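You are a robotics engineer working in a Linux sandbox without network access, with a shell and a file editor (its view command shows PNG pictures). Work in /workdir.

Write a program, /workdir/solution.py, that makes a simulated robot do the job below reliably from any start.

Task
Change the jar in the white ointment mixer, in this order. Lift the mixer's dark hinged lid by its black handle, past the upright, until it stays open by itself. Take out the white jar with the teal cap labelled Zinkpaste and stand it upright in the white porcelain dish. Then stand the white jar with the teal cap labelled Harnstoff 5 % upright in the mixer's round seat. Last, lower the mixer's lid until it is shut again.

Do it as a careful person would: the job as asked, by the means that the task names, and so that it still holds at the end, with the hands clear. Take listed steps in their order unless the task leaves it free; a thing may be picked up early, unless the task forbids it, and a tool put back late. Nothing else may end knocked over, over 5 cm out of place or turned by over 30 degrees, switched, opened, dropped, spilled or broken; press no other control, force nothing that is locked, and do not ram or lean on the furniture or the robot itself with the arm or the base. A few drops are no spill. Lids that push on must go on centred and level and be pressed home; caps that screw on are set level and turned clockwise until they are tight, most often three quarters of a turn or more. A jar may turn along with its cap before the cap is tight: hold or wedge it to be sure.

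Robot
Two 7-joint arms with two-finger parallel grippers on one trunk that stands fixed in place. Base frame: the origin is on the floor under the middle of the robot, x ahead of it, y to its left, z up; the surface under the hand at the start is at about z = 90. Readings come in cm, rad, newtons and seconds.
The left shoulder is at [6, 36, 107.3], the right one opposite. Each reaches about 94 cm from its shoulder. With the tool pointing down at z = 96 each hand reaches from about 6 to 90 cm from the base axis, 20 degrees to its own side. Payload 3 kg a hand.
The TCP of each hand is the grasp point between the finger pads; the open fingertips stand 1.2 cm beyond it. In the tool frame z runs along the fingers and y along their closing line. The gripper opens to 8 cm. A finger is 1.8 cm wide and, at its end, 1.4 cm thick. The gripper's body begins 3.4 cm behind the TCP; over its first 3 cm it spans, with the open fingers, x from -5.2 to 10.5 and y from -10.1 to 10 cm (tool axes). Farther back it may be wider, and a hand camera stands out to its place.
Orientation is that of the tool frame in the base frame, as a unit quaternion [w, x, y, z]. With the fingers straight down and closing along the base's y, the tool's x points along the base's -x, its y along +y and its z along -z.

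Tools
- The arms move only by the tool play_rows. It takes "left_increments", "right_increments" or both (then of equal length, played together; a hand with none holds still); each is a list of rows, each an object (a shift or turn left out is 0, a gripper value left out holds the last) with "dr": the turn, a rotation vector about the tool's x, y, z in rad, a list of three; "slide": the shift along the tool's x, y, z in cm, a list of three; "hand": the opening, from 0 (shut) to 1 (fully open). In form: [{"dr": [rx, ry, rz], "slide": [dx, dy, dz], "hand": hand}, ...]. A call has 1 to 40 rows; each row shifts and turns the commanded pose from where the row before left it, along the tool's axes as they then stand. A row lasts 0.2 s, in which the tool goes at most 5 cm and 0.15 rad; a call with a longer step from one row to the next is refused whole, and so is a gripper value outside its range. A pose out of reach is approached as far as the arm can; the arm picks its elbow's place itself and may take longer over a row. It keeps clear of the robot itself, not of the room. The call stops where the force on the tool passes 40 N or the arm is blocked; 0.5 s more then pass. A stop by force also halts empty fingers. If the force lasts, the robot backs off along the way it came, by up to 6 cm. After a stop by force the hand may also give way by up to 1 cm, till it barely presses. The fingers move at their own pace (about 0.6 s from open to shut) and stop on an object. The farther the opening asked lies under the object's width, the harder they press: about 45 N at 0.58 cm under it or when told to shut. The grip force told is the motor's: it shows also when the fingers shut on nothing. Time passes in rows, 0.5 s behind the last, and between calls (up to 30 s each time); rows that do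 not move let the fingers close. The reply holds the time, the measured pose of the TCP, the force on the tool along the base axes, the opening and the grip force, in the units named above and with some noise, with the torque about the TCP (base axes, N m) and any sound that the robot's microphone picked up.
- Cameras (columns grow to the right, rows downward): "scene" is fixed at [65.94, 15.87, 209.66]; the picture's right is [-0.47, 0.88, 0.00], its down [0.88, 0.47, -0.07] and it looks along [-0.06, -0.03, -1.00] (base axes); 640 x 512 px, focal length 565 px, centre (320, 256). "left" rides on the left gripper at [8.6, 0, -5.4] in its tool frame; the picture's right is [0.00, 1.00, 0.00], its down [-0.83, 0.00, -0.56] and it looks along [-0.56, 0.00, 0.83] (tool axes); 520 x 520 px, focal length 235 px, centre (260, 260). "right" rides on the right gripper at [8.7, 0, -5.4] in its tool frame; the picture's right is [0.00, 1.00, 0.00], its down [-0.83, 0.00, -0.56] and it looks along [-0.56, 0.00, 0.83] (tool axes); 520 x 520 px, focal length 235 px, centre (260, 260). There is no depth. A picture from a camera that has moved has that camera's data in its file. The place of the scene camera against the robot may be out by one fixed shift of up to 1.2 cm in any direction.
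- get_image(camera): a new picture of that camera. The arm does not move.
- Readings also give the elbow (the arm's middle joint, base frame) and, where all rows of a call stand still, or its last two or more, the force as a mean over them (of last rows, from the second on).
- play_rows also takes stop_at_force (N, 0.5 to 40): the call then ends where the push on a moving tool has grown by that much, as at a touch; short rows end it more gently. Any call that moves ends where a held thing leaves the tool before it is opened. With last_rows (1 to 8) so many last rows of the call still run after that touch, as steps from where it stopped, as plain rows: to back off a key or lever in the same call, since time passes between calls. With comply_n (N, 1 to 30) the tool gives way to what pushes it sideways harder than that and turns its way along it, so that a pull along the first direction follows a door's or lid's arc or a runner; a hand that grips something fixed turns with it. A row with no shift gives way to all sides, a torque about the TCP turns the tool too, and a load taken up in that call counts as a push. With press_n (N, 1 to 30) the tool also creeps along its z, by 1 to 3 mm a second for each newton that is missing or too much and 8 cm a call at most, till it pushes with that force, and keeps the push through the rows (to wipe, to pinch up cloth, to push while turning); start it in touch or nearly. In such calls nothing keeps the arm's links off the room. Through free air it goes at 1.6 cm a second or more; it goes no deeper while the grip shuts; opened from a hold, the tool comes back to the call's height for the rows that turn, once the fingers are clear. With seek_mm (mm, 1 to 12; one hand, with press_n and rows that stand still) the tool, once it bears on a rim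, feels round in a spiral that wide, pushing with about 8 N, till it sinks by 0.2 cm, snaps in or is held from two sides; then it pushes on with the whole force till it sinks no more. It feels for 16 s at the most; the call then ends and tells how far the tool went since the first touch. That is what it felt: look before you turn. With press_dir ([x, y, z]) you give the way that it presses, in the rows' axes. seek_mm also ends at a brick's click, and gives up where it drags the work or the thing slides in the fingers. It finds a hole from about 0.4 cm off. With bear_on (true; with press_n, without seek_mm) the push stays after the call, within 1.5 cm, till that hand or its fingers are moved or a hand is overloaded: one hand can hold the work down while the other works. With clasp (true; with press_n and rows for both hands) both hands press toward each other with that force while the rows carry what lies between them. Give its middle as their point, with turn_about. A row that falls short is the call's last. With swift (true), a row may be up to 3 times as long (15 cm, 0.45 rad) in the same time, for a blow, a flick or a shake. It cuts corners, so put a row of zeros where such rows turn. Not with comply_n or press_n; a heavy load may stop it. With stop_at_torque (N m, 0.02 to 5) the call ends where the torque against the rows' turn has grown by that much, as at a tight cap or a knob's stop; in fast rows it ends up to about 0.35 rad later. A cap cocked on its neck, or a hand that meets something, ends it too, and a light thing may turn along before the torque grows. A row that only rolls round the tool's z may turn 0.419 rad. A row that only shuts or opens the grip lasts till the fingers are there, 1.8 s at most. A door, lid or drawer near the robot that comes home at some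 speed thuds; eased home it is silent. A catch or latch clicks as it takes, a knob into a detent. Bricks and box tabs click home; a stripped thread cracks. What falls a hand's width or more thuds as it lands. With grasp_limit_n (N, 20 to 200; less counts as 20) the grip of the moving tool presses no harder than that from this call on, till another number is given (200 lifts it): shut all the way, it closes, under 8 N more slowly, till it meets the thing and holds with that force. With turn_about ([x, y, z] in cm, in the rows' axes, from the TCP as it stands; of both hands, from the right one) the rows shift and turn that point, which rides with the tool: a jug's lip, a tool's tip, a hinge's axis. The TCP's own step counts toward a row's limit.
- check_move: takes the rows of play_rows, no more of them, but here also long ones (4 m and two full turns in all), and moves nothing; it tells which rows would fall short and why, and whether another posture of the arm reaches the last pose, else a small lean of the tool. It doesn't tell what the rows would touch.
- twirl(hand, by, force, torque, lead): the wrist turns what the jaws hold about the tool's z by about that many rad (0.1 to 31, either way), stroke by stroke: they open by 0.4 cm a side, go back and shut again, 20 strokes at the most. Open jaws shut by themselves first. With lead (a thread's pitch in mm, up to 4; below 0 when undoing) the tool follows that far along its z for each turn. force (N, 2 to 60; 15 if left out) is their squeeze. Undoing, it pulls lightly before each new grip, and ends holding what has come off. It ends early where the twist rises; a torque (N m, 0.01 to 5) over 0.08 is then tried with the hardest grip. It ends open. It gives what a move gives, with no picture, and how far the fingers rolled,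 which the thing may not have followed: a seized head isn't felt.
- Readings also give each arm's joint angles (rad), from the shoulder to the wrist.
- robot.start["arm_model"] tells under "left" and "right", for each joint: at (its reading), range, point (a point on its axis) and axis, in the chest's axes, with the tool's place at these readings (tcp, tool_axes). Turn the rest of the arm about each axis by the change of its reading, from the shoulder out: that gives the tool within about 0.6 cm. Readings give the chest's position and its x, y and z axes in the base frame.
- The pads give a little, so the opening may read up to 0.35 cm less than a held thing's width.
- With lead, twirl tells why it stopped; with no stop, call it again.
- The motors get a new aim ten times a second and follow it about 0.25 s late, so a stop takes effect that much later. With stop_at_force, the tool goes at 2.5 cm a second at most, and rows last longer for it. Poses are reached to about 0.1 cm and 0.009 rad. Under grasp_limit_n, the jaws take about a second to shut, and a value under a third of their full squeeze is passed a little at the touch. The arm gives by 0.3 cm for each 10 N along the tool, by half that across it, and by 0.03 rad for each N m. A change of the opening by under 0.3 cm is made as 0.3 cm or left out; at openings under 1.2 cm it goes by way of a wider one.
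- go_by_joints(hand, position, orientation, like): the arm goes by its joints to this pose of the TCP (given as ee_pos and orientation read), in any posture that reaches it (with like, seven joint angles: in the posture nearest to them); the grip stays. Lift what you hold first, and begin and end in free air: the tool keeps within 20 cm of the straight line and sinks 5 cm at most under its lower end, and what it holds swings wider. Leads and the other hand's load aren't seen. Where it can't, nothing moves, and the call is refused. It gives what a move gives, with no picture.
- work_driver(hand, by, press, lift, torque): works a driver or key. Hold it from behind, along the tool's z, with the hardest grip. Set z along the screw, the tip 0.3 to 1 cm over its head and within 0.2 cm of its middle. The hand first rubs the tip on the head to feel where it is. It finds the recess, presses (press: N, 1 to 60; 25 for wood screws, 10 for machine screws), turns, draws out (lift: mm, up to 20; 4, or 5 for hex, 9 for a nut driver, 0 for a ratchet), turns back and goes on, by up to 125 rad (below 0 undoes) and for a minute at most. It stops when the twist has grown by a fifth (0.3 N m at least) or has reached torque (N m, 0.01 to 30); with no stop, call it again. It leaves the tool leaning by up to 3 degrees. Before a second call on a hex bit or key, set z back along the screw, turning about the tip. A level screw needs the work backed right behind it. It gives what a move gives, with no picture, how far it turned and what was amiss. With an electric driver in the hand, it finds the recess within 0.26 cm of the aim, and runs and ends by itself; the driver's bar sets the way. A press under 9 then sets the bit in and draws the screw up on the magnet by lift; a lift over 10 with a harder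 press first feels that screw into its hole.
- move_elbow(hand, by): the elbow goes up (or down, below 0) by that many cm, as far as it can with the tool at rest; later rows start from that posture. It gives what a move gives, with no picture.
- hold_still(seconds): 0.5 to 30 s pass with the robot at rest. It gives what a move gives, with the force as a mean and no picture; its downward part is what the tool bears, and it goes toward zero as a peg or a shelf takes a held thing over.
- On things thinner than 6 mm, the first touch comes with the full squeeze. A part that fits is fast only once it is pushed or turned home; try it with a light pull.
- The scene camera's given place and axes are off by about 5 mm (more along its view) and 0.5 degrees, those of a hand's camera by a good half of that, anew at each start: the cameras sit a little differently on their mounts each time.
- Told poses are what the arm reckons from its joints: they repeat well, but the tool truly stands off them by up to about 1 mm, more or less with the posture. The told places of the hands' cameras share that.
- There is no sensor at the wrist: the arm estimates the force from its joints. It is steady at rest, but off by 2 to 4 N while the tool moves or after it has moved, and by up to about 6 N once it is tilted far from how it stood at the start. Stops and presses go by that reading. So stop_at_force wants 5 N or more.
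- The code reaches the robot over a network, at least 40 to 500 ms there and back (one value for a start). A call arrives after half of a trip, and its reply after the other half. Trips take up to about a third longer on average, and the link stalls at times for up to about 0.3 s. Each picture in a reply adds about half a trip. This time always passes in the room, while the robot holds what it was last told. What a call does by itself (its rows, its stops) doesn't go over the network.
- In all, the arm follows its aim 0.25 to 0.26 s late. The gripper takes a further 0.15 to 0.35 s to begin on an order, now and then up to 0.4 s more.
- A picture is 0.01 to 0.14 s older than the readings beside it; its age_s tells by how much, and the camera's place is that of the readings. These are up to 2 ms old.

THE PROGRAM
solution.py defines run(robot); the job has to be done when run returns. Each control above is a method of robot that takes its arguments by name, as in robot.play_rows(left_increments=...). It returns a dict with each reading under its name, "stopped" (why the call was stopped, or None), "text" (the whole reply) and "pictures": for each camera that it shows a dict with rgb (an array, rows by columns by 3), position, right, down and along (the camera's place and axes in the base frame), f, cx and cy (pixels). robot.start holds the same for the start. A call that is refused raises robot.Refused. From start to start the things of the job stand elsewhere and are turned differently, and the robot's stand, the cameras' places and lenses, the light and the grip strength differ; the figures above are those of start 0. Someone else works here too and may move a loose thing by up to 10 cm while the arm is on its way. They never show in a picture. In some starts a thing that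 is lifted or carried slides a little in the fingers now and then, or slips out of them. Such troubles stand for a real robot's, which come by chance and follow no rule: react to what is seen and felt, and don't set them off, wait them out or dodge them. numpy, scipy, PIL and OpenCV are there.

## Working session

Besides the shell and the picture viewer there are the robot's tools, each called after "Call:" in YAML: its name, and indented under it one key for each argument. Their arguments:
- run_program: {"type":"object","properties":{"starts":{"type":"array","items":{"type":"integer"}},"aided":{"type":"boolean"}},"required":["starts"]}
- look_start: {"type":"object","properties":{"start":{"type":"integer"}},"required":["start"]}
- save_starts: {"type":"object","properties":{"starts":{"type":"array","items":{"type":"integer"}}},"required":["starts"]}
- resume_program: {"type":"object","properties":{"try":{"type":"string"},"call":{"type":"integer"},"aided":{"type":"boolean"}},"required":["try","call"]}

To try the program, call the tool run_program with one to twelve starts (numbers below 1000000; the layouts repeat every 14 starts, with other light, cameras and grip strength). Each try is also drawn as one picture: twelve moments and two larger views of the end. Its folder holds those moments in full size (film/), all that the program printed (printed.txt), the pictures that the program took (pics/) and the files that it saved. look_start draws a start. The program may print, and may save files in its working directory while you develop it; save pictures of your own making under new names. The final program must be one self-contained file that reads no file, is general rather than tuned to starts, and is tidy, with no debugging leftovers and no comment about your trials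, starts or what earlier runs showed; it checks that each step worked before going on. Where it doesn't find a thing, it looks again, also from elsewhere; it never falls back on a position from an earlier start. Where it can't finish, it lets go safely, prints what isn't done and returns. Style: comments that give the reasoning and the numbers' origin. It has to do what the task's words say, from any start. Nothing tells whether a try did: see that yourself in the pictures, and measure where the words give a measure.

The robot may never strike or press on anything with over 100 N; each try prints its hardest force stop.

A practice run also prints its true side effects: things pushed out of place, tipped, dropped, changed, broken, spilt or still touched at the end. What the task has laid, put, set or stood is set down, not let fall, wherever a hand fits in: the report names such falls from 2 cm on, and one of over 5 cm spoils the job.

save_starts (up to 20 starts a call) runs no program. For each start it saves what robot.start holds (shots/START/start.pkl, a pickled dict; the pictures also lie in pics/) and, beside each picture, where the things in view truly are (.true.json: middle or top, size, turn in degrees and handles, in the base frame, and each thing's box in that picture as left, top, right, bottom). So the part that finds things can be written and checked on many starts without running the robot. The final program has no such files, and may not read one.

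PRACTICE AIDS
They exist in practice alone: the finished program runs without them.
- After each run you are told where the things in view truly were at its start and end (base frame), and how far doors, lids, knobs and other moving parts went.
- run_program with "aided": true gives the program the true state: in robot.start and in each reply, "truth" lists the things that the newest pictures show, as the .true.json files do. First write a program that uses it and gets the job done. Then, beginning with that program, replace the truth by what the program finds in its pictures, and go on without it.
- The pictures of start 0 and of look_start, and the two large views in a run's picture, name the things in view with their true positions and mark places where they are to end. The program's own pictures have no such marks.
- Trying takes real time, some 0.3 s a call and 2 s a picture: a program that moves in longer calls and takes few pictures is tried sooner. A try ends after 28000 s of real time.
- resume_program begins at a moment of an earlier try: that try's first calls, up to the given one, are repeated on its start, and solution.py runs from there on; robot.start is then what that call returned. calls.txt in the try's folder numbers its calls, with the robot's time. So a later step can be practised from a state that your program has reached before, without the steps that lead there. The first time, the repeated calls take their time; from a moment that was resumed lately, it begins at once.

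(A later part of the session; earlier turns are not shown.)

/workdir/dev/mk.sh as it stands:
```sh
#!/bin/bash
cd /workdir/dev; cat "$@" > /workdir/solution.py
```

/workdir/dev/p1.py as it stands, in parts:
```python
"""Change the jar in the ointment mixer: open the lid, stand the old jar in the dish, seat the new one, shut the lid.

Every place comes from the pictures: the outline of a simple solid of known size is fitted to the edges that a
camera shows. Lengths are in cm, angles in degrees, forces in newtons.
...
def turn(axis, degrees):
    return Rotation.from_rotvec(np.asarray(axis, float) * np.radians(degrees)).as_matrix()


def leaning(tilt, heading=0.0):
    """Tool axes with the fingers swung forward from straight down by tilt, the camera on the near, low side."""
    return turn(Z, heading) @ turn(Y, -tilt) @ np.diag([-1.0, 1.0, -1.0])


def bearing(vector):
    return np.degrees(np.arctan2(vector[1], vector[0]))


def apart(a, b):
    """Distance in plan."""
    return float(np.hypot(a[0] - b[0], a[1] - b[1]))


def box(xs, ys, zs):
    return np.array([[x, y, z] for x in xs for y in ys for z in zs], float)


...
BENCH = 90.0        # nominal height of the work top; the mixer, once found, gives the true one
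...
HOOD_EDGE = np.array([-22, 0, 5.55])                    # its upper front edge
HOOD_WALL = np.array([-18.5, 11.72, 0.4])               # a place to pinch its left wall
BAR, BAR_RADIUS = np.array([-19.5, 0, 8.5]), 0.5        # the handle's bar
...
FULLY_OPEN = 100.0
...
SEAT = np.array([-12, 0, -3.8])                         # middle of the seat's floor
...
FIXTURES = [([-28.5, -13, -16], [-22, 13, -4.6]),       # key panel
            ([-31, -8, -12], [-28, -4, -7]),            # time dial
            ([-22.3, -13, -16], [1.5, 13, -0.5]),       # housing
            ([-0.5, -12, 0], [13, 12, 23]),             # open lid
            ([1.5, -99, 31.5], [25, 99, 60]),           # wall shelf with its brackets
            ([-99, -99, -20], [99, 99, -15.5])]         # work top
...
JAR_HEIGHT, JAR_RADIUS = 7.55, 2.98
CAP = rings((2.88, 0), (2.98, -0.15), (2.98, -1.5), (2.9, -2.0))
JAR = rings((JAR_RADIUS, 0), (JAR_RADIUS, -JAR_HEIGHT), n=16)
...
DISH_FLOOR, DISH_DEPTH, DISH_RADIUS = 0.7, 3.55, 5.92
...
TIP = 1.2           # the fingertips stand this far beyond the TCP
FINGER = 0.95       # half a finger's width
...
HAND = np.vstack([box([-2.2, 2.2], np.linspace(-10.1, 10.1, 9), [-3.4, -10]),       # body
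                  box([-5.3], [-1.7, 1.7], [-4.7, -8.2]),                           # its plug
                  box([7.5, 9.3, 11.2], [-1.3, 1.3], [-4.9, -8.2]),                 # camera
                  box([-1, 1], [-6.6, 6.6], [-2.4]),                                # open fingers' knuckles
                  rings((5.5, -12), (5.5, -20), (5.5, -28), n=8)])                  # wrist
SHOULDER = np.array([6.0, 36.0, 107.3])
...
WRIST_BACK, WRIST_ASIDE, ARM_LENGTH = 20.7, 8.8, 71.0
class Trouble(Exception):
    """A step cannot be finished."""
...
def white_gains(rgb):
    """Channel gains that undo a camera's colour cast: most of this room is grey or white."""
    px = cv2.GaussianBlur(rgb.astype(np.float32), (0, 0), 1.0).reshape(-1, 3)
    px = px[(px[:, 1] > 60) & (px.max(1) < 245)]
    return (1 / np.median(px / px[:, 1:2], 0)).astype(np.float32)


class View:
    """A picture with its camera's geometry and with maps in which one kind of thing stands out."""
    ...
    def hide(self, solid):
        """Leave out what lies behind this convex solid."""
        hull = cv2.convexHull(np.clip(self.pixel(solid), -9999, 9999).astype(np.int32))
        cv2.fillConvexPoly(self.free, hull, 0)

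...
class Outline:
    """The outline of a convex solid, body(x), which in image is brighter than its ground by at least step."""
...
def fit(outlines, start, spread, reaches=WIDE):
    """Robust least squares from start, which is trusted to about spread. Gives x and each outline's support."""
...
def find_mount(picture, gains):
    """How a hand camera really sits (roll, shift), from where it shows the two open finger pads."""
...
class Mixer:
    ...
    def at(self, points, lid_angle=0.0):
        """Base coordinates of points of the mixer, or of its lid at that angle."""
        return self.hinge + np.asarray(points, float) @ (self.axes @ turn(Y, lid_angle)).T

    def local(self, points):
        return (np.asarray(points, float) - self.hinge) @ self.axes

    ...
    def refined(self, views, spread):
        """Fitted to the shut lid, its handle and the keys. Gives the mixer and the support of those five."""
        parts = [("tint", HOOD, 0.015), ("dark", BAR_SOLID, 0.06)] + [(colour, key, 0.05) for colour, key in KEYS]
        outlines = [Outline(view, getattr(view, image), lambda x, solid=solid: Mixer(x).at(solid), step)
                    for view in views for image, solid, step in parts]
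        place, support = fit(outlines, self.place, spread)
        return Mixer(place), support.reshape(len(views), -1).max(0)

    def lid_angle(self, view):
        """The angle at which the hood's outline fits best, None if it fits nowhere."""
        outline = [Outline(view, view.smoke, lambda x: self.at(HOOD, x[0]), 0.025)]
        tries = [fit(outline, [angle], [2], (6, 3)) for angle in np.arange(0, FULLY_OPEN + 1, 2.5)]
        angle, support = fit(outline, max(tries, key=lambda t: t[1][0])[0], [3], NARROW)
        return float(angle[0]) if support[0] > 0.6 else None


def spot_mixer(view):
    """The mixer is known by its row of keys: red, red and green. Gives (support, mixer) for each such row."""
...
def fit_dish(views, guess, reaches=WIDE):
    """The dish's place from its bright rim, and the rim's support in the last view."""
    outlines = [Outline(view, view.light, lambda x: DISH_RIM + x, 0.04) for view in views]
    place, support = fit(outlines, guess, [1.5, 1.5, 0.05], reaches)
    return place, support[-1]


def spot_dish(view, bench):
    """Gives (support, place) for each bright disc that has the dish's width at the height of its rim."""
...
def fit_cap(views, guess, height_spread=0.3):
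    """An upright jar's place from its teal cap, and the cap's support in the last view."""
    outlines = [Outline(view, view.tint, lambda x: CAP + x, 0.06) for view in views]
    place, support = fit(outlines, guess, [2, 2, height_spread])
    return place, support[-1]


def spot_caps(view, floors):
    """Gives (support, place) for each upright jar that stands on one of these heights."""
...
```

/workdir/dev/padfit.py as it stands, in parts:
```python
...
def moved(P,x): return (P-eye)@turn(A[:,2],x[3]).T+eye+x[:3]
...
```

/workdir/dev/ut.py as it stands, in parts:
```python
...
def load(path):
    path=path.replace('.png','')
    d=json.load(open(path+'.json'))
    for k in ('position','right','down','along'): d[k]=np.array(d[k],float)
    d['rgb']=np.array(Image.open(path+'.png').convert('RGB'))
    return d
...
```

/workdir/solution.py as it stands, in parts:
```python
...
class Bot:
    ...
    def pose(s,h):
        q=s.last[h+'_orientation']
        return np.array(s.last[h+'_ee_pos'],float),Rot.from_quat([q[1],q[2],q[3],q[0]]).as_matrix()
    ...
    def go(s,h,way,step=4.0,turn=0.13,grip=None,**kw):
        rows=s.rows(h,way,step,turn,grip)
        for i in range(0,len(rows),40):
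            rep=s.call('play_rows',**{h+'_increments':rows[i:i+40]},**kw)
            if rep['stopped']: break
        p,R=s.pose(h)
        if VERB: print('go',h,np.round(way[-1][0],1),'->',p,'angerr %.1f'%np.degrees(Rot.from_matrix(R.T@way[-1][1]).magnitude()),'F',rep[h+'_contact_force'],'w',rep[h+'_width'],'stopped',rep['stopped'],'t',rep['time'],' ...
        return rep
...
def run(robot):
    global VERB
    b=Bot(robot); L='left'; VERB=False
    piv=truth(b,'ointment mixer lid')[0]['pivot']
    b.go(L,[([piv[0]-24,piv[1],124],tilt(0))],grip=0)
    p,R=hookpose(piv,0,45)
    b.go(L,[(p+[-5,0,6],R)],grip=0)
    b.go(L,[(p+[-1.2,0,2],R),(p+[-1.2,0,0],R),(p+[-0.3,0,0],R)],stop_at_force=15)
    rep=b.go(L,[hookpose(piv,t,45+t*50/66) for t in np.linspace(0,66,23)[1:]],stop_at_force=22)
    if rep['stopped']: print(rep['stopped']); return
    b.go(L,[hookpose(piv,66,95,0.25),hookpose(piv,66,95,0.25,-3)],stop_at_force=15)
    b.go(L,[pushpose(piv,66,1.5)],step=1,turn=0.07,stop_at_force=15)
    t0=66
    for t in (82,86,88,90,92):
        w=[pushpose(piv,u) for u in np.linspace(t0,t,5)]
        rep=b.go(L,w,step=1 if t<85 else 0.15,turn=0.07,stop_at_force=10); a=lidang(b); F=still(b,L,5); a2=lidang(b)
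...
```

```bash
cd /workdir/dev; cat > p2.py <<'EOF'


# ---------------------------------------------------------------- the arms

class Arm:
    """One arm with its gripper and camera. A pose is (position, axes) of the TCP in the base frame."""

    def __init__(self, robot, side):
        self.robot, self.side = robot, side
        self.sign = 1 if side == "left" else -1
        self.shoulder = SHOULDER * [1, self.sign, 1]
        self.note(robot.start)
        picture = robot.start["pictures"][side]
        self.gains = white_gains(picture["rgb"])
        self.mount = None
        self.load = None        # while a jar is held: (its place, its axes), both in tool axes
        self.first_view = self.view(picture)

    def note(self, reply):
        w, x, y, z = reply[self.side + "_orientation"]
        self.position = np.array(reply[self.side + "_ee_pos"], float)
        self.axes = Rotation.from_quat([x, y, z, w]).as_matrix()
        self.width = reply[self.side + "_width"]

    def play(self, rows, **options):
        """True if all rows ran without a stop."""
        for first in range(0, len(rows), 40):
            reply = self.robot.play_rows(**{self.side + "_increments": rows[first:first + 40]}, **options)
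            self.note(reply)
            if reply["stopped"]:
                return False
        return True

    def move(self, *way, step=4.0, swing=0.12, grip=None, stop=None):
        """Go straight from pose to pose, step cm and swing rad to a row. True unless something stopped the hand."""
        position, axes, rows = self.position, self.axes, []
        for goal, goal_axes in way:
            spin = Rotation.from_matrix(axes.T @ goal_axes).as_rotvec()
            n = max(1, int(np.ceil(max(np.linalg.norm(goal - position) / step, np.linalg.norm(spin) / swing))))
            for _ in range(n):
                rows.append({"slide": ((goal - position) @ axes / n).tolist(), "dr": (spin / n).tolist()})
                axes = axes @ Rotation.from_rotvec(spin / n).as_matrix()
            position = goal
        if grip is not None:
            rows[0]["hand"] = grip
        return self.play(rows, **({"stop_at_force": stop} if stop else {}))

    def go(self, *way, **options):
        """A move through free air, which has to arrive."""
        self.move(*way, **options)
        if np.linalg.norm(self.position - way[-1][0]) > 0.3:
            self.move(way[-1], step=1.0, stop=15)
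        if np.linalg.norm(self.position - way[-1][0]) > 1.0:
            raise Trouble(f"the {self.side} hand was held up on its way")

    def grip(self, opening, force=200):
        self.play([{"hand": opening}], grasp_limit_n=force)

    def view(self, picture):
        if self.mount is None and self.width > 7.9:
            self.mount = find_mount(picture, self.gains)
        view = View(picture, self.gains, self.mount)
        finger = np.vstack([box([-1.1, 1.1], [-0.1, 1.6], [1.4]), box([-1.2, 1.2], [-0.1, 2.9], [-3.6])])
        solids = [(finger + Y * self.width / 2) * [1, side, 1] for side in (-1, 1)]
        solids.append(box([-2, 2.4], [-10, 10], [-3.3, -8]))
        for solid in solids:
            view.hide(self.position + solid @ self.axes.T)
        return view

    def look(self):
        return self.view(self.robot.get_image(camera=self.side)["pictures"][self.side])

    def spare_reach(self, position, axes):
        """How much farther the arm could stretch in this pose."""
        to_wrist = position - WRIST_BACK * axes[:, 2] - self.shoulder
        along = to_wrist @ axes[:, 2]
        return ARM_LENGTH - np.hypot(along, np.sqrt(to_wrist @ to_wrist - along ** 2) - WRIST_ASIDE)

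    def within_reach(self, position, axes):
        """This pose, drawn in toward the shoulder as far as the arm needs."""
        inward = (self.shoulder - position) * [1, 1, 0] / apart(self.shoulder, position)
        while self.spare_reach(position, axes) < 0.5:
            position = position + 0.5 * inward
        return position, axes


# ---------------------------------------------------------------- the lid

class Lid:
    """Works the mixer's lid with one arm.

    The gap under the handle's bar, 2.45 cm, takes the two shut fingers (1.9 cm) but not an open pair, and once
    the lid stands up the handle lies behind it, under a shelf. So the shut fingers keep about one tilt all the
    way: they hook under the bar, and as the lid turns the bar rolls round onto their tips. The bar cannot get
    past the tips nor the hood's front edge past the fingers, so the lid is held in both directions.
    """

    TOP = 92.0          # farther on the fingertips lose the bar and the wrist comes within 1 cm of the shelf
    BALANCE = 71.0      # the lid's weight stands over the hinge here, so it stays without being held
    STEEPEST = 142.0    # lid angle plus tilt at which the tips still cover 0.3 cm of the bar

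    def __init__(self, arm, mixer):
        self.arm, self.mixer = arm, mixer

    def handle_pose(self, angle, tilt, back=0.0, slack=0.0):
        """The shut fingers on the bar; back draws them out along themselves, slack keeps them off it sideways."""
        axes = leaning(tilt, self.mixer.heading)
        bar = self.mixer.at(BAR, angle)
        # Across the fingers: beside the bar if the hood's edge leaves room, else just clear of that edge.
        room = (self.mixer.at(HOOD_EDGE, angle) - bar) @ axes[:, 0]
        across = room - FINGER - np.interp(angle + tilt, [130, self.STEEPEST], [0.3, 0.15])
        if across >= FINGER + BAR_RADIUS:
            # Hooked, with the tips 1 cm past the bar; less as the room runs out.
            beyond = min(1.0, 2.5 * (across - FINGER - BAR_RADIUS))
            across = min(across, FINGER + BAR_RADIUS + slack)
        else:
            beyond = -np.sqrt(max(BAR_RADIUS ** 2 - max(abs(across) - FINGER, 0) ** 2, 0))
            across -= slack
        return bar + axes @ [across, 0, beyond - TIP - back], axes

    def handle_tilt(self, angle):
        """The tilt for this lid angle: 50 passes under the shelf, more if the reach asks it. None if none will do."""
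        for tilt in np.arange(np.interp(angle, [0, 30], [45, 50]), self.STEEPEST - angle + 0.1, 0.5):
            if self.arm.spare_reach(*self.handle_pose(angle, tilt)) > 0:
                return tilt
        return None

    def handle_arc(self, start, end):
        angles = np.linspace(start, end, 2 + int(abs(end - start) / 1.5))[1:]
        return [self.handle_pose(angle, self.handle_tilt(angle)) for angle in angles]

    def wall_pose(self, angle, back=0.0):
        """The jaws astride the hood's left wall, tilted so that the hand stays clear of its front wall."""
        axes = leaning(np.interp(angle, [66, FULLY_OPEN], [76, 62]), self.mixer.heading)
        return self.mixer.at(HOOD_WALL, angle) - back * axes[:, 2], axes

    def lookout(self, aside=0.0):
        """Outside the lid's sweep, with all of the hood in view at any angle."""
        return self.mixer.pose([-21, aside, 27], 40)

    def angle(self):
        for aside in (0, -8, 8):
            self.arm.go(self.lookout(aside), grip=0.0)
            angle = self.mixer.lid_angle(self.arm.look())
            if angle is not None:
                return angle
        raise Trouble("the lid is not to be made out")

    def take_handle(self, angle):
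        tilt = self.handle_tilt(angle)
        self.arm.go(self.handle_pose(angle, tilt, 6, 0.4), step=3, grip=0.0)
        return self.arm.move(self.handle_pose(angle, tilt, 0.5, 0.4), self.handle_pose(angle, tilt, 0, 0.05),
                             step=0.5, stop=15)

    def leave_handle(self):
        """Straight out along the fingers, until their tips are 1.5 cm clear of the hood's edge."""
        self.arm.move((self.arm.position - 5 * self.arm.axes[:, 2], self.arm.axes), step=0.5, stop=20)

    def lift(self, angle, top):
        # The catch may take 25 N, which is 30 N square to the sloping fingers; past it the lid takes 3 N.
        free = min(max(angle, 6.0), top)
        if self.take_handle(angle) and self.arm.move(*self.handle_arc(angle, free), step=0.3, stop=34):
            self.arm.move(*self.handle_arc(free, top), step=0.6, stop=20)
        self.leave_handle()

    def lower(self, angle, overshoot):
        # The lid comes to rest on its catch at 2 degrees. The fingertips, 0.5 cm over the hood, then press it
        # home: each degree of overshoot is 0.35 cm, and the arm gives about 0.2 cm for 10 N.
        near = min(angle, 4.0)
        if self.take_handle(angle) and self.arm.move(*self.handle_arc(angle, near), step=0.6, stop=20):
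            self.arm.move(*self.handle_arc(near, -overshoot), step=0.15, stop=30)
            self.arm.move(self.handle_pose(0.5, self.handle_tilt(0), 0.5), step=0.5)
        self.leave_handle()

    def guide(self, angle, goal):
        """Turn the lid by its side wall, for the stretch where the handle is out of reach behind it."""
        arm, gate = self.arm, self.mixer.pose([-19, HOOD_WALL[1], 23], 60)
        arm.go(gate, self.wall_pose(angle, 5), step=2.5, swing=0.07, grip=0.4)
        if arm.move(self.wall_pose(angle), step=0.5, stop=15):
            arm.grip(0.0, 20)
            if 0.15 < arm.width < 0.9:      # the sheet is 0.5 cm thick
                arm.move(*(self.wall_pose(a) for a in np.linspace(angle, goal, 10)[1:]), step=0.5, stop=18)
            arm.grip(0.4)
        arm.move((arm.position - 5 * arm.axes[:, 2], arm.axes), step=1)
        arm.go(gate, step=2.5, swing=0.07)

    def open(self):
        top = next((a for a in np.arange(self.TOP, 0, -1) if self.handle_tilt(a) is not None), 0)
        for _ in range(5):
            angle = self.angle()
            if angle > FULLY_OPEN - 3:
                return
            if angle < min(top - 5, 80):
                self.lift(angle, top)
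            elif angle > 60:
                self.guide(angle, FULLY_OPEN - 0.5)     # a stiff hinge holds it short of its stop
            else:
                break
        raise Trouble("the lid does not stay open")

    def shut(self):
        overshoot = 2.5
        for _ in range(6):
            angle = self.angle()
            if angle < 0.8:
                return
            if angle > self.BALANCE + 6 or self.handle_tilt(angle) is None:
                self.guide(angle, self.BALANCE)
            else:
                self.lower(angle, overshoot)
                overshoot = min(overshoot + 0.7, 4.0)
        raise Trouble("the lid does not shut")


# ---------------------------------------------------------------- the job

GRIP_DEPTH = 1.5        # the TCP under the top of the cap: the pads lie on the cap, with room for it to slide
GRIP_FORCE = 40         # firm on a jar of about 1 N, and easy on its plastic
HOVER = 9.0             # from this far above, the camera sees a place whole, and the jar clears the dish's rim
STEPS = ["open the lid", "stand the Zinkpaste jar in the dish", "stand the Harnstoff jar in the seat", "shut the lid"]


def agreed(found):
    """Of (support, place) pairs from several views, the place that most of them agree on."""
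    return max((place for _, place in found), key=lambda p: sum(s for s, q in found if apart(p, q) < 3))


class Job:
    def __init__(self, robot):
        self.robot = robot
        self.arms = [Arm(robot, "left"), Arm(robot, "right")]
        self.scene_gains = white_gains(robot.start["pictures"]["scene"]["rgb"])
        self.mixer = self.lid = self.dish = None
        self.jars = {}          # the last seen place of the "old" and of the "new" jar
        self.done = 0

    # ---- looking about

    def scene(self):
        return View(self.robot.get_image(camera="scene")["pictures"]["scene"], self.scene_gains)

    def park(self, arm):
        """High over the bench's front edge, before its own shoulder, where it is in nobody's way."""
        arm.go((np.array([36, 32 * arm.sign, BENCH + 48]), leaning(0)), grip=None if arm.load else 1.0)

    def ever_wider(self, arm):
        """Views of the bench, the cheap ones first, then from places high enough to clear everything on it."""
        yield arm.look()
        yield from (other.look() for other in self.arms if other is not arm)
        yield self.scene()
        if arm.position[2] < BENCH + 25:
            arm.go(arm.within_reach(arm.position * [1, 1, 0] + (BENCH + 25) * Z, arm.axes))
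        for x, y in ((56, 10), (44, -8), (60, 35), (40, 25)):
            arm.go(arm.within_reach(np.array([x, y * arm.sign, BENCH + 38]), arm.axes))
            yield arm.look()

    def find_mixer(self):
        views = [arm.first_view for arm in self.arms]
        found = [hit for view in views for hit in spot_mixer(view)]
        found = found or next(filter(None, map(spot_mixer, self.ever_wider(self.arms[0]))), None)
        if not found:
            raise Trouble("the mixer is nowhere to be seen")
        mixer = max(found, key=lambda hit: hit[0])[1]
        arm, idle = sorted(self.arms, key=lambda a: apart(a.shoulder, mixer.hinge))
        self.arms = [arm, idle]
        self.park(idle)
        # Three ever closer views, the last as near to the handle as the camera is to the fingers it is set by.
        views = []
        for point, tilt, opening in (([-28, -6, 24], 0, 1.0), ([-20, 0, 16.5], 0, 1.0), ([-25, 0, 12.5], 40, 0.0)):
            arm.go(mixer.pose(point, tilt), grip=opening)
            views.append(arm.look())
            mixer, support = mixer.refined(views, [1, 1, 1, 2])
        if arm.mount is None or support[:2].min() < 0.6:
            raise Trouble("the lid's handle cannot be placed closely enough")
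        self.mixer, self.lid = mixer, Lid(arm, mixer)
        self.seat = mixer.at(SEAT)
        self.jars["old"] = self.seat + JAR_HEIGHT * Z
        return views[:2] + [a.first_view for a in self.arms]

    def survey(self):
        views = self.find_mixer()
        # The shut mixer hides the old jar, so the one jar that stands on the bench is the new one.
        self.dish = self.search(views, lambda view: spot_dish(view, self.mixer.bench), "the dish")
        self.jars["new"] = self.search(views, lambda view: spot_caps(view, [self.mixer.bench]), "the Harnstoff jar")

    def search(self, views, spot, name):
        found = [hit for view in views for hit in spot(view)]
        if sum(support for support, _ in found) < 1.5:
            for view in self.ever_wider(self.arms[0]):
                found += spot(view)
                if sum(support for support, _ in found) >= 1.5:
                    break
        if not found:
            raise Trouble(f"{name} is nowhere to be seen")
        return agreed(found)

    def find_again(self, arm, spot, last, name):
        """The nearest match to where a thing was: it may have been pushed by 10 cm, or have dropped on the way."""
        for view in self.ever_wider(arm):
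            places = [place for _, place in spot(view) if apart(place, last) < 25]
            if places:
                return min(places, key=lambda place: apart(place, last))
        raise Trouble(f"{name} is nowhere to be seen")

    def find_dish(self, arm):
        self.dish = self.find_again(arm, lambda view: spot_dish(view, self.mixer.bench), self.dish, "the dish")

    def find_jar(self, arm, name):
        def spot(view):
            return [(s, p) for s, p in spot_caps(view, [self.mixer.bench, self.dish[2], self.seat[2]])
                    if apart(p, self.other_jar(name)) > 4]
        self.jars[name] = self.find_again(arm, spot, self.jars[name], f"the {name} jar")

    def other_jar(self, name):
        return self.jars["new" if name == "old" else "old"]

    # ---- choosing how to come at a place

    def clearance(self, position, axes, name):
        """The hand's least distance from the fixtures and from the jar that it is not after."""
        jar = self.mixer.local(self.other_jar(name))
        low, high = np.array(FIXTURES + [(jar - [3, 3, JAR_HEIGHT], jar + [3, 3, 0])]).transpose(1, 0, 2)
        points = self.mixer.local(position + HAND @ axes.T)[:, None]
        return np.linalg.norm(np.maximum(np.maximum(low - points, points - high), 0), axis=2).min()

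    def approach(self, arm, position, tilt, name, spare=0.0):
        """Tool axes of this tilt that can come down to position, as near as may be to the arm's own line."""
        line = bearing(position - arm.shoulder)
        for room in (1.5, 0.7):
            for off in sorted(range(-100, 101, 10), key=abs):
                axes = leaning(tilt, line + off)
                if all(arm.spare_reach(p, axes) > spare and self.clearance(p, axes, name) > room
                       for p in (position, position + HOVER * Z)):
                    return axes
        return None

    def plan(self, name, floor):
        """An arm and a tilt that serve both ends, for the jar has to stay upright between them.

        The steeper the hand, the higher its camera stays over the other things; the flatter, the farther it reaches.
        """
        ends = [self.jars[name] - GRIP_DEPTH * Z, floor + (JAR_HEIGHT - GRIP_DEPTH) * Z]
        for arm in self.arms:
            for spare in (4.0, 2.0, 0.0):
                for tilt in (15, 20, 25, 30, 35):
                    if all(self.approach(arm, end, tilt, name, spare) is not None for end in ends):
                        return arm, tilt
        raise Trouble(f"no arm reaches both the {name} jar and its place")

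    def travel(self, arm, position, axes):
        """Up, across and down. A held jar passes 3.5 cm over the housing, which leaves room for it to slide."""
        level = self.mixer.hinge[2] + 3 + JAR_HEIGHT - GRIP_DEPTH
        way = []
        if apart(arm.position, position) > 2:
            ends = [self.mixer.local(p * [1, 1, 0] + max(p[2], level) * Z) for p in (arm.position, position)]
            way = [(ends[0], arm.axes), (ends[1], axes)]
            near, far = sorted(ends, key=lambda end: end[0])
            if far[0] > SEAT[0] + 1 and abs(far[1] - near[1]) > 8:
                # Round the open lid's corner, not across it.
                way.insert(1, (np.array([max(near[0], SEAT[0]), far[1], max(far[2], near[2])]), axes))
            way = [arm.within_reach(self.mixer.at(p), a) for p, a in way]
        if arm.load:
            arm.move(*way, (position, axes), step=2.5)
        else:
            arm.go(*way, (position, axes), grip=1.0)

    # ---- one jar

    def pick(self, arm, name, tilt):
        """Take the jar by its cap. False if it was not where it had been seen."""
        jar, views = self.jars[name], []
        axes = self.approach(arm, jar - GRIP_DEPTH * Z, tilt, name)
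        for height in (HOVER, GRIP_DEPTH + 2.2):        # the second leaves the fingertips 0.6 cm over the cap
            self.travel(arm, jar + (height - GRIP_DEPTH) * Z, axes)
            views.append(arm.look())
            seen, support = fit_cap(views, jar, 0.5)
            if support < 0.6 or apart(seen, jar) > (2.5 if height == HOVER else 0.6):
                arm.move((arm.position + (HOVER - height + 0.1) * Z, axes))
                return False
            self.jars[name] = jar = seen
        if arm.move((jar - GRIP_DEPTH * Z, axes), step=0.5, stop=12) and self.cap_is_at(arm, jar):
            arm.grip(0.0, GRIP_FORCE)
            if self.holds(arm):
                arm.load = ((jar - arm.position) @ arm.axes, arm.axes.T)
                return True
            arm.grip(1.0)
        arm.move((arm.position + HOVER * Z, axes), step=2)
        return False

    def cap_is_at(self, arm, jar):
        seen, support = fit_cap([arm.look()], jar)
        return support > 0.5 and np.linalg.norm(seen - jar) < 0.8

    def holds(self, arm):
        return abs(arm.width - 2 * JAR_RADIUS) < 0.7

    def look_with_jar(self, arm):
        """A view past the held jar. It also shows how the jar sits in the fingers now. None if it has gone."""
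        if not self.holds(arm):
            return None
        view = arm.look()
        top, upright = arm.load

        def jar_axes(x):
            return turn(Y, x[3]) @ upright

        outline = [Outline(view, view.tint, lambda x: arm.position + (x[:3] + CAP @ jar_axes(x).T) @ arm.axes.T, 0.06)]
        tries = [fit(outline, [*(top - slide * upright[:, 2]), 0], [0.5, 0.1, 0.5, 5]) for slide in (0, 0.6, 1.2, 1.8)]
        x, support = max(tries, key=lambda t: t[1][0])
        if support[0] > 0.5:
            arm.load = (x[:3], jar_axes(x) if abs(x[3]) > 5 else upright)
        view.hide(arm.position + (arm.load[0] + 1.1 * JAR @ arm.load[1].T) @ arm.axes.T)
        return view

    def standing_pose(self, arm, floor, name):
        """The pose in which the held jar stands on floor. None if the hand cannot get there."""
        top, upright = arm.load
        tilt = float(np.clip(np.degrees(np.arctan2(-upright[0, 2], -upright[2, 2])), 0, 38))
        axes = self.approach(arm, floor + (JAR_HEIGHT - GRIP_DEPTH) * Z, tilt, name)
        return None if axes is None else (floor - axes @ (top - JAR_HEIGHT * upright[:, 2]), axes)

    def touch_down(self, arm, position, axes):
        """Lower until the jar bears. True if that is at the height it should be."""
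        for _ in range(3):
            height = arm.position[2]
            arm.move((position - 0.6 * Z, axes), step=0.3, stop=6)
            # The force reading wanders by some newtons, so an early stop only counts when it comes again at once.
            if arm.position[2] < position[2] + 0.4 or height - arm.position[2] < 0.15:
                break
        return arm.position[2] < position[2] + 0.7

    def release(self, arm, name):
        self.jars[name] = arm.position + arm.axes @ arm.load[0]
        arm.load = None
        arm.grip(1.0)
        arm.move(arm.within_reach(arm.position + HOVER * Z, arm.axes), step=2)

    def put(self, arm, name, goal, follow=None):
        """Stand the held jar on goal(). follow(arm, view) keeps a loose goal up to date and is False if it moved.

        False if the jar is still held, because the goal is out of reach or the jar does not go down there.
        """
        height = HOVER
        for _ in range(12):
            pose = self.standing_pose(arm, goal(), name)
            if pose is None:
                return False
            if height > 0:
                self.travel(arm, pose[0] + height * Z, pose[1])
                down = False
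            else:
                down = self.touch_down(arm, *pose)
            view = self.look_with_jar(arm)
            in_place = view is not None and (follow is None or follow(arm, view))
            if view is None or (down and in_place):
                self.release(arm, name)
                return True
            # From the hover to where the jar's bottom is still 1 cm over the rim, and from there to the floor.
            height = {HOVER: DISH_DEPTH + 1, DISH_DEPTH + 1: 0}.get(height, HOVER) if in_place else HOVER
        return False

    def follow_dish(self, arm, view):
        seen, support = fit_dish([view], self.dish)
        if support > 0.4 and apart(seen, self.dish) < 2:
            shift, self.dish = apart(seen, self.dish), seen
            return shift < 0.6
        if arm.position[2] < self.dish[2] + JAR_HEIGHT + HOVER - GRIP_DEPTH - 1:
            arm.move(arm.within_reach(arm.position + HOVER * Z, arm.axes), step=2)
        self.find_dish(arm)
        return False

    def stands_at(self, arm, name, floor, within):
        """Whether the jar is seen upright on floor; the hand hovers over where it was let go."""
        seen, support = fit_cap([arm.look()], floor + JAR_HEIGHT * Z, 0.5)
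        if support > 0.7 and apart(seen, floor) < within and abs(seen[2] - floor[2] - JAR_HEIGHT) < 0.6:
            self.jars[name] = seen
            return True
        return False

    def bring(self, name, goal, within, follow=None):
        for _ in range(6):
            arm, tilt = self.plan(name, goal())
            origin = self.jars[name] - JAR_HEIGHT * Z
            if self.pick(arm, name, tilt):
                if not self.put(arm, name, goal, follow) and not self.put(arm, name, lambda: origin):
                    raise Trouble(f"the {name} jar cannot be set down")
                if follow is not None and apart(arm.position, goal()) < 10:
                    follow(arm, arm.look())
                if self.stands_at(arm, name, goal(), within):
                    return
            self.find_jar(arm, name)
        raise Trouble(f"the {name} jar does not stay in its place")

    # ---- the whole

    def work(self):
        self.survey()
        self.lid.open()
        self.done = 1
        self.bring("old", lambda: self.dish, 1.5, self.follow_dish)
        self.done = 2
        self.bring("new", lambda: self.seat, 0.8)
        self.done = 3
        self.lid.shut()
        self.done = 4
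        self.park(self.lid.arm)

    def let_go(self):
        """Set down whatever is held, by touch, and draw the hands back."""
        for arm in self.arms:
            if arm.load and self.holds(arm):
                arm.move((arm.position * [1, 1, 0] + (BENCH + 4) * Z, arm.axes), step=0.4, stop=8)
            arm.load = None
            arm.grip(1.0 if arm.width > 2 else 0.4)
            arm.move((arm.position - 8 * arm.axes[:, 2], arm.axes), step=1, stop=15)


def run(robot):
    job = Job(robot)
    try:
        job.work()
        print("The jar is changed and the lid is shut.")
    except (Trouble, robot.Refused) as trouble:
        job.let_go()
        print(f"Stopped: {trouble}. Not done: {'; '.join(STEPS[job.done:]) or 'parking the hand'}.")
EOF
cat > p3.py <<'EOF'


# ---- dev logging
np.set_printoptions(precision=2,suppress=True,linewidth=200)
_LOG=open('log.txt','w')
def _log(*a):
    print(*a,file=_LOG); _LOG.flush()
def _fmt(v):
    if isinstance(v,Mixer): return str(v.place)
    if isinstance(v,(tuple,list)): return '('+' '.join(_fmt(u) for u in v)+')'
    if isinstance(v,np.ndarray): return str(v) if v.ndim==1 else 'R'
    if isinstance(v,(float,np.floating)): return '%.2f'%v
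    if isinstance(v,(Arm,)): return v.side
    if isinstance(v,View) or callable(v): return '.'
    return str(v)
def _wrap(owner,name,extra=None,args=True):
    f=getattr(owner,name) if owner else globals()[name]
    def g(*a,**k):
        r=f(*a,**k); _log(name,_fmt(a[1:]) if args else '','->',_fmt(r),extra(*a) if extra else ''); return r
    if owner: setattr(owner,name,g)
    else: globals()[name]=g
_note=Arm.note
def _n(self,reply):
    _note(self,reply); h=[l for l in reply.get('text','').split('\n') if l.startswith('heard')]
    _log('    t%.0f'%reply['time'],self.side[0],self.position,'w',self.width,'F',reply[self.side+'_contact_force'],'q6',reply[self.side+'_joint angles'][5],(reply.get('stopped') or '')[:110],*h)
    if h or reply.get('stopped') and 'changed by' not in reply['stopped']: print('t%.0f'%reply['time'],self.position,(reply.get('stopped') or '')[:100],*h)
Arm.note=_n
for _o,_names in ((Lid,'angle take_handle lift lower guide'),(Job,'plan pick cap_is_at touch_down put follow_dish stands_at find_again search'),(None,'fit_cap')):
    for _x in _names.split(): _wrap(_o,_x)
_wrap(Mixer,'refined',args=False)
_wrap(Job,'look_with_jar',lambda s,arm:(_fmt(arm.load[0]),_fmt(arm.load[1][:,2])) if arm.load else '')
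_wrap(Arm,'look')
EOF
./mk.sh p1.py p2.py p3.py; python3 -c "import ast;ast.parse(open('/workdir/solution.py').read())"
```

```text
(no output)
```

Call:
run_program:
  starts: [54,57]

```text
start 54: the program ran to its end; ended at 200 s after 124 calls; force stops 0; side effects: none; picture: runs/014_start54/film.png
truly, at the start (base frame, cm): ointment mixer lid middle [72.3, 25.0, 109.6], turned to -0.0 degrees (shut 0.0, open 100.0); catch dish top [81.8, -9.9, 90.7], turned 76.0 degrees; mixing jar middle [48.0, 6.0, 93.6], turned -90.0 degrees
truly, at the end (base frame, cm): ointment mixer lid middle [72.3, 25.0, 109.6], turned to -0.0 degrees (shut 0.0, open 100.0); mixing jar middle [81.6, -9.7, 94.3], turned -114.0 degrees; catch dish top [81.8, -9.9, 90.7], turned 76.0 degrees; ointment mixer start key middle [58.0, 23.0, 100.1], slid to -0.0 (shut 0.0, open 0.2)
truly, parts that move: ointment mixer lid turns from 0 (shut) to 100 (open) degrees: -0 at the start, -0 to 100 on the way, -0 at the end; ointment mixer stop key slides from 0 (shut) to 2 (open) mm: -0 at the start, -0 to -0 on the way, -0 at the end; ointment mixer start key slides from 0 (shut) to 2 (open) mm: -0 at the start, -0 to -0 on the way, -0 at the end; ointment mixer power switch turns from -12 (shut) to 12 (open) degrees: -12 at the start, -12 to -12 on the way, -12 at the end; ointment mixer time dial turns from 0 (shut) to 180 (open) degrees: 0 at the start, 0 to 0 on the way, 0 at the end; making bench first unit first drawer slides from 0 (shut) to 430 (open) mm: 0 at the start, 0 to 0 on the way, 0 at the end; mixer cup turns from 0 (shut) to 360 (open) degrees: 0 at the start, 0 to 1.3 on the way, 1.3 at the end; hotplate stirrer heat dial turns from 0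 (shut) to 240 (open) degrees: 0 at the start, 0 to 0 on the way, 0 at the end
t192 [ 62.48  24.93 112.88]  heard: click
The jar is changed and the lid is shut.

start 57: the program ran to its end; ended at 189 s after 127 calls; force stops 0; side effects: none; picture: runs/014_start57/film.png
truly, at the start (base frame, cm): ointment mixer lid middle [72.3, 25.0, 109.6], turned to -0.0 degrees (shut 0.0, open 100.0); catch dish top [72.8, -1.3, 90.7], turned 12.0 degrees; mixing jar middle [48.0, 6.0, 93.6], turned -90.0 degrees; hotplate stirrer heat dial middle [59.5, -23.3, 98.0], turned to 0.0 degrees (shut 0.0, open 240.0); lid middle [48.0, 6.0, 96.8], turned -90.0 degrees
truly, at the end (base frame, cm): ointment mixer lid middle [72.3, 25.0, 109.6], turned to -0.0 degrees (shut 0.0, open 100.0); mixing jar middle [72.8, -1.4, 94.3], turned -111.0 degrees; catch dish top [72.8, -1.3, 90.7], turned 12.0 degrees; ointment mixer start key middle [58.0, 23.0, 100.1], slid to -0.0 (shut 0.0, open 0.2)
truly, parts that move: ointment mixer lid turns from 0 (shut) to 100 (open) degrees: -0 at the start, -0 to 100 on the way, -0 at the end; hotplate stirrer heat dial turns from 0 (shut) to 240 (open) degrees: 0 at the start, 0 to 0 on the way, 0 at the end; ointment mixer stop key slides from 0 (shut) to 2 (open) mm: -0 at the start, -0 to -0 on the way, -0 at the end; ointment mixer start key slides from 0 (shut) to 2 (open) mm: -0 at the start, -0 to -0 on the way, -0 at the end; ointment mixer power switch turns from -12 (shut) to 12 (open) degrees: -12 at the start, -12 to -12 on the way, -12 at the end; ointment mixer time dial turns from 0 (shut) to 180 (open) degrees: 0 at the start, 0 to 0 on the way, 0 at the end; making bench first unit first drawer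 slides from 0 (shut) to 430 (open) mm: 0 at the start, 0 to 0 on the way, 0 at the end; mixer cup turns from 0 (shut) to 360 (open) degrees: 0 at the start, -0.7 to 0 on the way, -0.4 at the end
t182 [ 62.63  24.96 112.78]  heard: click
The jar is changed and the lid is shut.
```

```bash
cd /workdir; ls runs/014_start54; cut -c1-150 runs/014_start54/log.txt | grep -v '^look' | sed 's/the force on the tool changed.*/TOUCH/; s/stopped in row//; s/(left hand)://'
```

```text
calls.txt
film
film.png
log.txt
pics
printed.txt
solution.py
    t0 l [ 41.55  25.16 142.01] w 7.99 F [0.0, 0.0, 0.0] q6 1.983 
    t0 r [ 33.06  -5.96 141.11] w 7.99 F [0.0, 0.0, 0.0] q6 1.951 
refined  -> ([ 83.44  25.17 105.48   0.17] [1.   0.93 1.   1.   1.  ]) 
refined  -> ([ 83.47  25.06 105.37   0.02] [1.   0.85 1.   0.82 1.  ]) 
    t2 r [ 35.99 -31.95 137.99] w 7.99 F [-0.3, 0.1, 1.3] q6 1.932 
    t4 l [ 55.39  19.14 129.48] w 7.99 F [-0.5, 0.3, -1.2] q6 1.637 
refined  -> ([ 83.56  25.07 105.42   0.08] [1.   0.88 1.   1.   1.  ]) 
    t6 l [ 63.63  25.13 121.88] w 7.99 F [0.4, 0.3, -2.3] q6 1.473 
refined  -> ([ 83.48  25.05 105.5    0.02] [1.   0.88 1.   1.   1.  ]) 
    t8 l [ 58.4   25.   118.03] w 0.0 F [-0.8, -1.7, -0.7] q6 0.389 
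refined  -> ([ 83.49  25.06 105.49   0.01] [1.   0.88 1.   1.   1.  ]) 
search ((. . . .) . the dish) -> [81.58 -9.67 90.69] 
fit_cap ([47.97  5.84 97.54] 0.10) -> ([48.09  6.   97.52] 1.00) 
fit_cap ([48.95  6.02 97.54] 0.10) -> ([48.06  6.02 97.54] 0.92) 
fit_cap ([48.    5.97 97.54] 0.10) -> ([48.04  6.05 97.53] 1.00) 
fit_cap ([47.93  6.05 97.54] 0.10) -> ([47.93  5.98 97.53] 1.00) 
search ((. . . .) . the Harnstoff jar) -> [48.09  6.   97.52] 
    t10 l [ 62.61  25.01 132.52] w 0.0 F [0.2, -0.1, -0.8] q6 0.768 
angle () -> 0.32 
    t12 l [ 58.45  25.04 117.13] w 0.0 F [0.0, 0.9, -1.0] q6 0.232 
    t15 l [ 62.82  25.03 113.16] w 0.0 F [-1.7, -1.5, -1.5] q6 0.143 
take_handle (0.32) -> True 
    t17 l [ 63.79  25.02 115.03] w 0.0 F [-1.2, 0.3, -2.7] q6 0.169 
    t26 l [ 78.37  25.13 127.15] w 0.0 F [-0.4, -1.6, -0.6] q6 0.431 
    t35 l [ 92.09  25.1  126.93] w 0.0 F [-0.2, -1.1, 2.5] q6 0.717 
    t38 l [ 88.3   25.04 130.02] w 0.0 F [-0.5, -0.8, -1.6] q6 0.674 
lift (0.32 92.00) -> None 
    t40 l [ 62.52  25.17 132.46] w 0.0 F [-1.8, -2.0, -1.0] q6 0.742 
angle () -> 100.05 
plan (old [81.58 -9.67 90.69]) -> (left 35) 
    t43 l [ 71.48  25.06 116.64] w 7.99 F [-1.2, -0.9, -2.6] q6 0.492 
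fit_cap ([ 71.49  25.06 109.24] 0.50) -> ([ 71.47  25.05 109.4 ] 0.99) 
    t44 l [ 71.35  24.97 111.74] w 7.99 F [-1.1, 0.0, -1.4] q6 0.372 
fit_cap ([ 71.47  25.05 109.4 ] 0.50) -> ([ 71.51  25.04 109.36] 0.68) 
    t46 l [ 71.53  25.01 107.79] w 7.99 F [-1.0, 0.1, -1.9] q6 0.278 
fit_cap ([ 71.51  25.04 109.36]) -> ([ 71.67  25.01 109.35] 0.60) 
cap_is_at (left [ 71.51  25.04 109.36]) -> True 
    t48 l [ 71.54  25.02 107.81] w 5.9 F [-1.0, 0.1, -1.8] q6 0.279 
pick (left old 35) -> True 
    t54 l [ 81.38  -9.75 105.57] w 5.9 F [-1.3, -0.9, -2.7] q6 0.709 
follow_dish (left .) -> True 
    t55 l [ 81.11  -9.37 103.11] w 5.9 F [-1.1, -0.6, -2.2] q6 0.634 
follow_dish (left .) -> True 
    t60 l [81.   -9.33 98.01] w 5.9 F [-1.3, -1.4, -2.0] q6 0.529 
touch_down (left [80.97 -9.34 98.64] R) -> True 
follow_dish (left .) -> True 
    t61 l [81.01 -9.32 98.03] w 7.99 F [-1.3, -1.4, -1.1] q6 0.529 
    t62 l [ 80.98  -9.28 106.93] w 7.99 F [-0.9, -0.6, -0.3] q6 0.693 
put (left old . .) -> True 
follow_dish (left .) -> True 
fit_cap ([81.8  -9.8  98.23] 0.50) -> ([81.65 -9.6  98.3 ] 1.00) 
stands_at (left old [81.8  -9.8  90.68] 1.50) -> True 
plan (new [ 71.49  25.06 101.69]) -> (left 15) 
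    t67 l [ 48.07   5.87 105.19] w 7.99 F [-1.2, -0.3, -2.0] q6 0.682 
fit_cap ([48.09  6.   97.52] 0.50) -> ([48.    5.99 97.59] 1.00) 
    t68 l [48.02  6.03 99.85] w 7.99 F [-0.5, 0.2, -0.5] q6 0.531 
fit_cap ([48.    5.99 97.59] 0.50) -> ([48.06  5.97 97.39] 0.81) 
    t70 l [48.05  5.97 95.85] w 7.99 F [-1.8, -0.9, -0.2] q6 0.428 
fit_cap ([48.06  5.97 97.39]) -> ([48.02  6.01 97.55] 0.57) 
cap_is_at (left [48.06  5.97 97.39]) -> True 
    t72 l [48.06  5.98 95.82] w 5.9 F [-1.5, -1.2, -0.3] q6 0.431 
pick (left new 15) -> True 
    t77 l [ 71.37  25.13 116.64] w 5.9 F [-1.0, -1.3, -1.9] q6 1.025 
    t79 l [ 72.01  25.   113.38] w 5.9 F [0.6, -0.3, -2.8] q6 0.949 
    t82 l [ 72.03  24.97 110.3 ] w 5.9 F [-1.1, 0.1, -0.6] q6 0.892  12  TOUCH
    t83 l [ 72.    24.98 110.29] w 5.9 F [-0.9, 0.5, -1.5] q6 0.88  4  TOUCH
touch_down (left [ 72.08  24.95 108.78] R) -> False 
    t85 l [ 72.15  24.86 117.74] w 5.9 F [0.4, -1.8, -3.9] q6 1.066 
    t86 l [ 72.13  24.9  113.21] w 5.9 F [-1.1, -0.7, -2.5] q6 0.958 
    t89 l [ 72.03  24.88 110.32] w 5.9 F [-1.6, 0.5, -1.2] q6 0.888  12  TOUCH
    t90 l [ 72.05  24.88 110.32] w 5.9 F [-1.5, 0.7, -0.5] q6 0.888  3  TOUCH
touch_down (left [ 72.1   24.94 108.78] R) -> False 
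    t92 l [ 72.05  25.01 117.72] w 5.9 F [-0.6, -0.1, -2.6] q6 1.054 
    t93 l [ 72.07  24.91 113.31] w 5.9 F [-0.8, -0.6, -2.3] q6 0.948 
    t96 l [ 72.09  24.92 110.32] w 5.9 F [-0.5, -0.3, -2.2] q6 0.871  13  TOUCH
    t98 l [ 72.07  24.93 110.31] w 5.9 F [-1.6, 0.4, -1.4] q6 0.885  3  TOUCH
touch_down (left [ 72.07  24.95 108.76] R) -> False 
    t99 l [ 72.14  24.88 117.73] w 5.9 F [-0.6, 0.2, -3.4] q6 1.07 
    t100 l [ 72.15  24.99 113.24] w 5.9 F [-0.7, -1.5, -1.4] q6 0.944 
    t104 l [ 72.03  24.99 110.28] w 5.9 F [-0.8, 0.9, -0.7] q6 0.874  13  TOUCH
    t105 l [ 71.99  24.99 110.27] w 5.9 F [-0.3, 0.6, -1.1] q6 0.871  3  TOUCH
touch_down (left [ 72.08  24.96 108.69] R) -> False 
put (left new . None) -> False 
    t110 l [ 48.8    5.67 106.2 ] w 5.9 F [-1.4, 0.7, -2.8] q6 0.716 
    t111 l [ 48.56   5.75 101.62] w 5.9 F [0.0, -1.3, -2.9] q6 0.583 
    t115 l [48.72  5.76 96.4 ] w 5.9 F [0.8, 0.4, -3.0] q6 0.443 
touch_down (left [48.62  5.82 97.03] R) -> True 
    t117 l [48.72  5.76 96.4 ] w 7.99 F [0.8, 0.4, -2.2] q6 0.443 
    t118 l [ 48.66   5.82 105.45] w 7.99 F [2.1, -0.6, -2.6] q6 0.677 
put (left new .) -> True 
fit_cap ([ 71.49  25.06 109.24] 0.50) -> ([ 71.49  25.06 109.24] 0.00) 
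stands_at (left new [ 71.49  25.06 101.69] 0.80) -> False 
fit_cap ([48.98  5.79 97.54] 0.10) -> ([49.23  5.72 97.58] 1.00) 
fit_cap ([48.42  5.96 98.23] 0.10) -> ([48.91  5.85 98.21] 0.44) 
fit_cap ([ 84.25 -10.81  97.54] 0.10) -> ([ 84.12 -10.74  97.56] 0.68) 
fit_cap ([81.67 -9.69 98.23] 0.10) -> ([ 83.28 -10.34  98.26] 0.62) 
fit_cap ([130.06  51.94  97.54] 0.10) -> ([126.53  51.32  97.48] 0.17) 
fit_cap ([124.86  49.46  98.23] 0.10) -> ([121.26  47.74  98.16] 0.27) 
find_again (left . [48.14  5.99 96.9 ] the new jar) -> [49.23  5.72 97.58] 
plan (new [ 71.49  25.06 101.69]) -> (left 15) 
    t119 l [ 49.24   5.73 105.06] w 7.99 F [-0.5, -1.0, -1.6] q6 0.675 
fit_cap ([49.23  5.72 97.58] 0.50) -> ([49.24  5.71 97.58] 1.00) 
    t121 l [49.26  5.65 99.78] w 7.99 F [-1.8, 0.5, -1.9] q6 0.539 
fit_cap ([49.24  5.71 97.58] 0.50) -> ([49.25  5.71 97.55] 1.00) 
    t123 l [49.28  5.74 96.04] w 7.99 F [-0.9, -0.9, -2.5] q6 0.443 
fit_cap ([49.25  5.71 97.55]) -> ([49.19  5.75 97.57] 0.57) 
cap_is_at (left [49.25  5.71 97.55]) -> True 
    t125 l [49.27  5.74 96.04] w 5.87 F [-0.9, -1.1, -2.2] q6 0.443 
pick (left new 15) -> True 
    t130 l [ 71.35  25.18 116.73] w 5.87 F [-2.4, 0.4, -3.6] q6 1.023 
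    t131 l [ 71.25  25.1  112.96] w 5.87 F [-1.6, 0.1, -1.9] q6 0.604 
    t134 l [ 71.27  25.08 110.16] w 5.87 F [-1.6, 0.1, -1.1] q6 0.532  12  TOUCH
    t135 l [ 71.23  25.08 110.15] w 5.87 F [-2.0, 0.0, -0.4] q6 0.525  3  TOUCH
touch_down (left [ 71.3   25.1  108.19] R) -> False 
    t137 l [ 71.26  25.1  117.27] w 5.87 F [-0.8, -1.3, -3.5] q6 0.712 
    t138 l [ 70.82  25.23 112.89] w 5.87 F [-0.8, -0.6, -2.6] q6 0.6 
    t141 l [ 70.7   25.17 109.6 ] w 5.87 F [-0.8, -1.7, -2.1] q6 0.513  13  TOUCH
    t143 l [ 70.49  25.21 108.15] w 5.87 F [1.1, -2.2, 0.6] q6 0.469 
touch_down (left [ 70.48  25.24 108.56] R) -> True 
    t145 l [ 70.4   25.3  108.06] w 7.99 F [-0.8, -1.9, -0.4] q6 0.476 
    t146 l [ 70.38  25.32 117.02] w 7.99 F [-0.9, -1.2, -1.9] q6 0.693 
put (left new . None) -> True 
fit_cap ([ 71.49  25.06 109.24] 0.50) -> ([ 71.71  25.04 109.38] 1.00) 
stands_at (left new [ 71.49  25.06 101.69] 0.80) -> True 
    t148 l [ 62.53  25.05 132.42] w 0.0 F [-0.7, -1.1, -2.2] q6 0.752 
angle () -> 99.86 
    t152 l [ 82.56  36.68 126.18] w 3.2 F [-1.2, -0.7, -1.1] q6 0.079 
    t154 l [ 87.04  36.81 123.65] w 3.2 F [0.0, -0.8, 0.0] q6 0.087 
    t156 l [ 87.08  36.8  123.59] w 0.5 F [-1.8, -1.4, -1.1] q6 0.089 
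    t162 l [ 77.88  36.8  123.15] w 0.5 F [2.0, -0.1, -0.6] q6 -0.379 
    t163 l [ 77.87  36.78 123.13] w 3.2 F [-0.1, -2.4, -0.8] q6 -0.365 
    t165 l [ 73.04  36.8  124.41] w 3.2 F [-1.1, -2.6, 0.2] q6 -0.377 
    t167 l [ 64.59  36.68 128.55] w 3.2 F [-0.3, -1.7, 0.4] q6 0.117 
guide (99.86 71.00) -> None 
    t168 l [ 62.41  25.07 132.51] w 0.0 F [-2.0, -0.4, -1.6] q6 0.791 
angle () -> 70.16 
    t171 l [ 79.08  24.98 131.99] w 0.0 F [-1.5, -1.8, -1.4] q6 0.538 
    t175 l [ 83.51  25.15 127.84] w 0.0 F [0.3, -1.4, 0.4] q6 0.487 
take_handle (70.16) -> True 
    t184 l [ 69.06  25.06 120.97] w 0.0 F [-0.7, -0.6, -1.1] q6 0.262 
    t188 l [ 63.51  25.04 114.39] w 0.0 F [-0.7, 0.2, -1.5] q6 0.215 
    t192 l [ 62.48  24.93 112.88] w 0.0 F [-0.9, -1.3, 9.7] q6 0.183  heard: click
    t193 l [ 62.6   25.1  113.08] w 0.0 F [-1.3, -0.7, -3.4] q6 0.218 
    t196 l [ 59.12  25.04 116.65] w 0.0 F [0.1, 0.2, -1.7] q6 0.34 
lower (70.16 2.50) -> None 
    t198 l [ 62.51  25.12 132.44] w 0.0 F [-0.2, 0.3, -2.1] q6 0.81 
angle () -> 0.08 
    t200 l [ 35.98  31.99 137.91] w 7.99 F [-0.7, 0.9, -0.5] q6 1.941 
```

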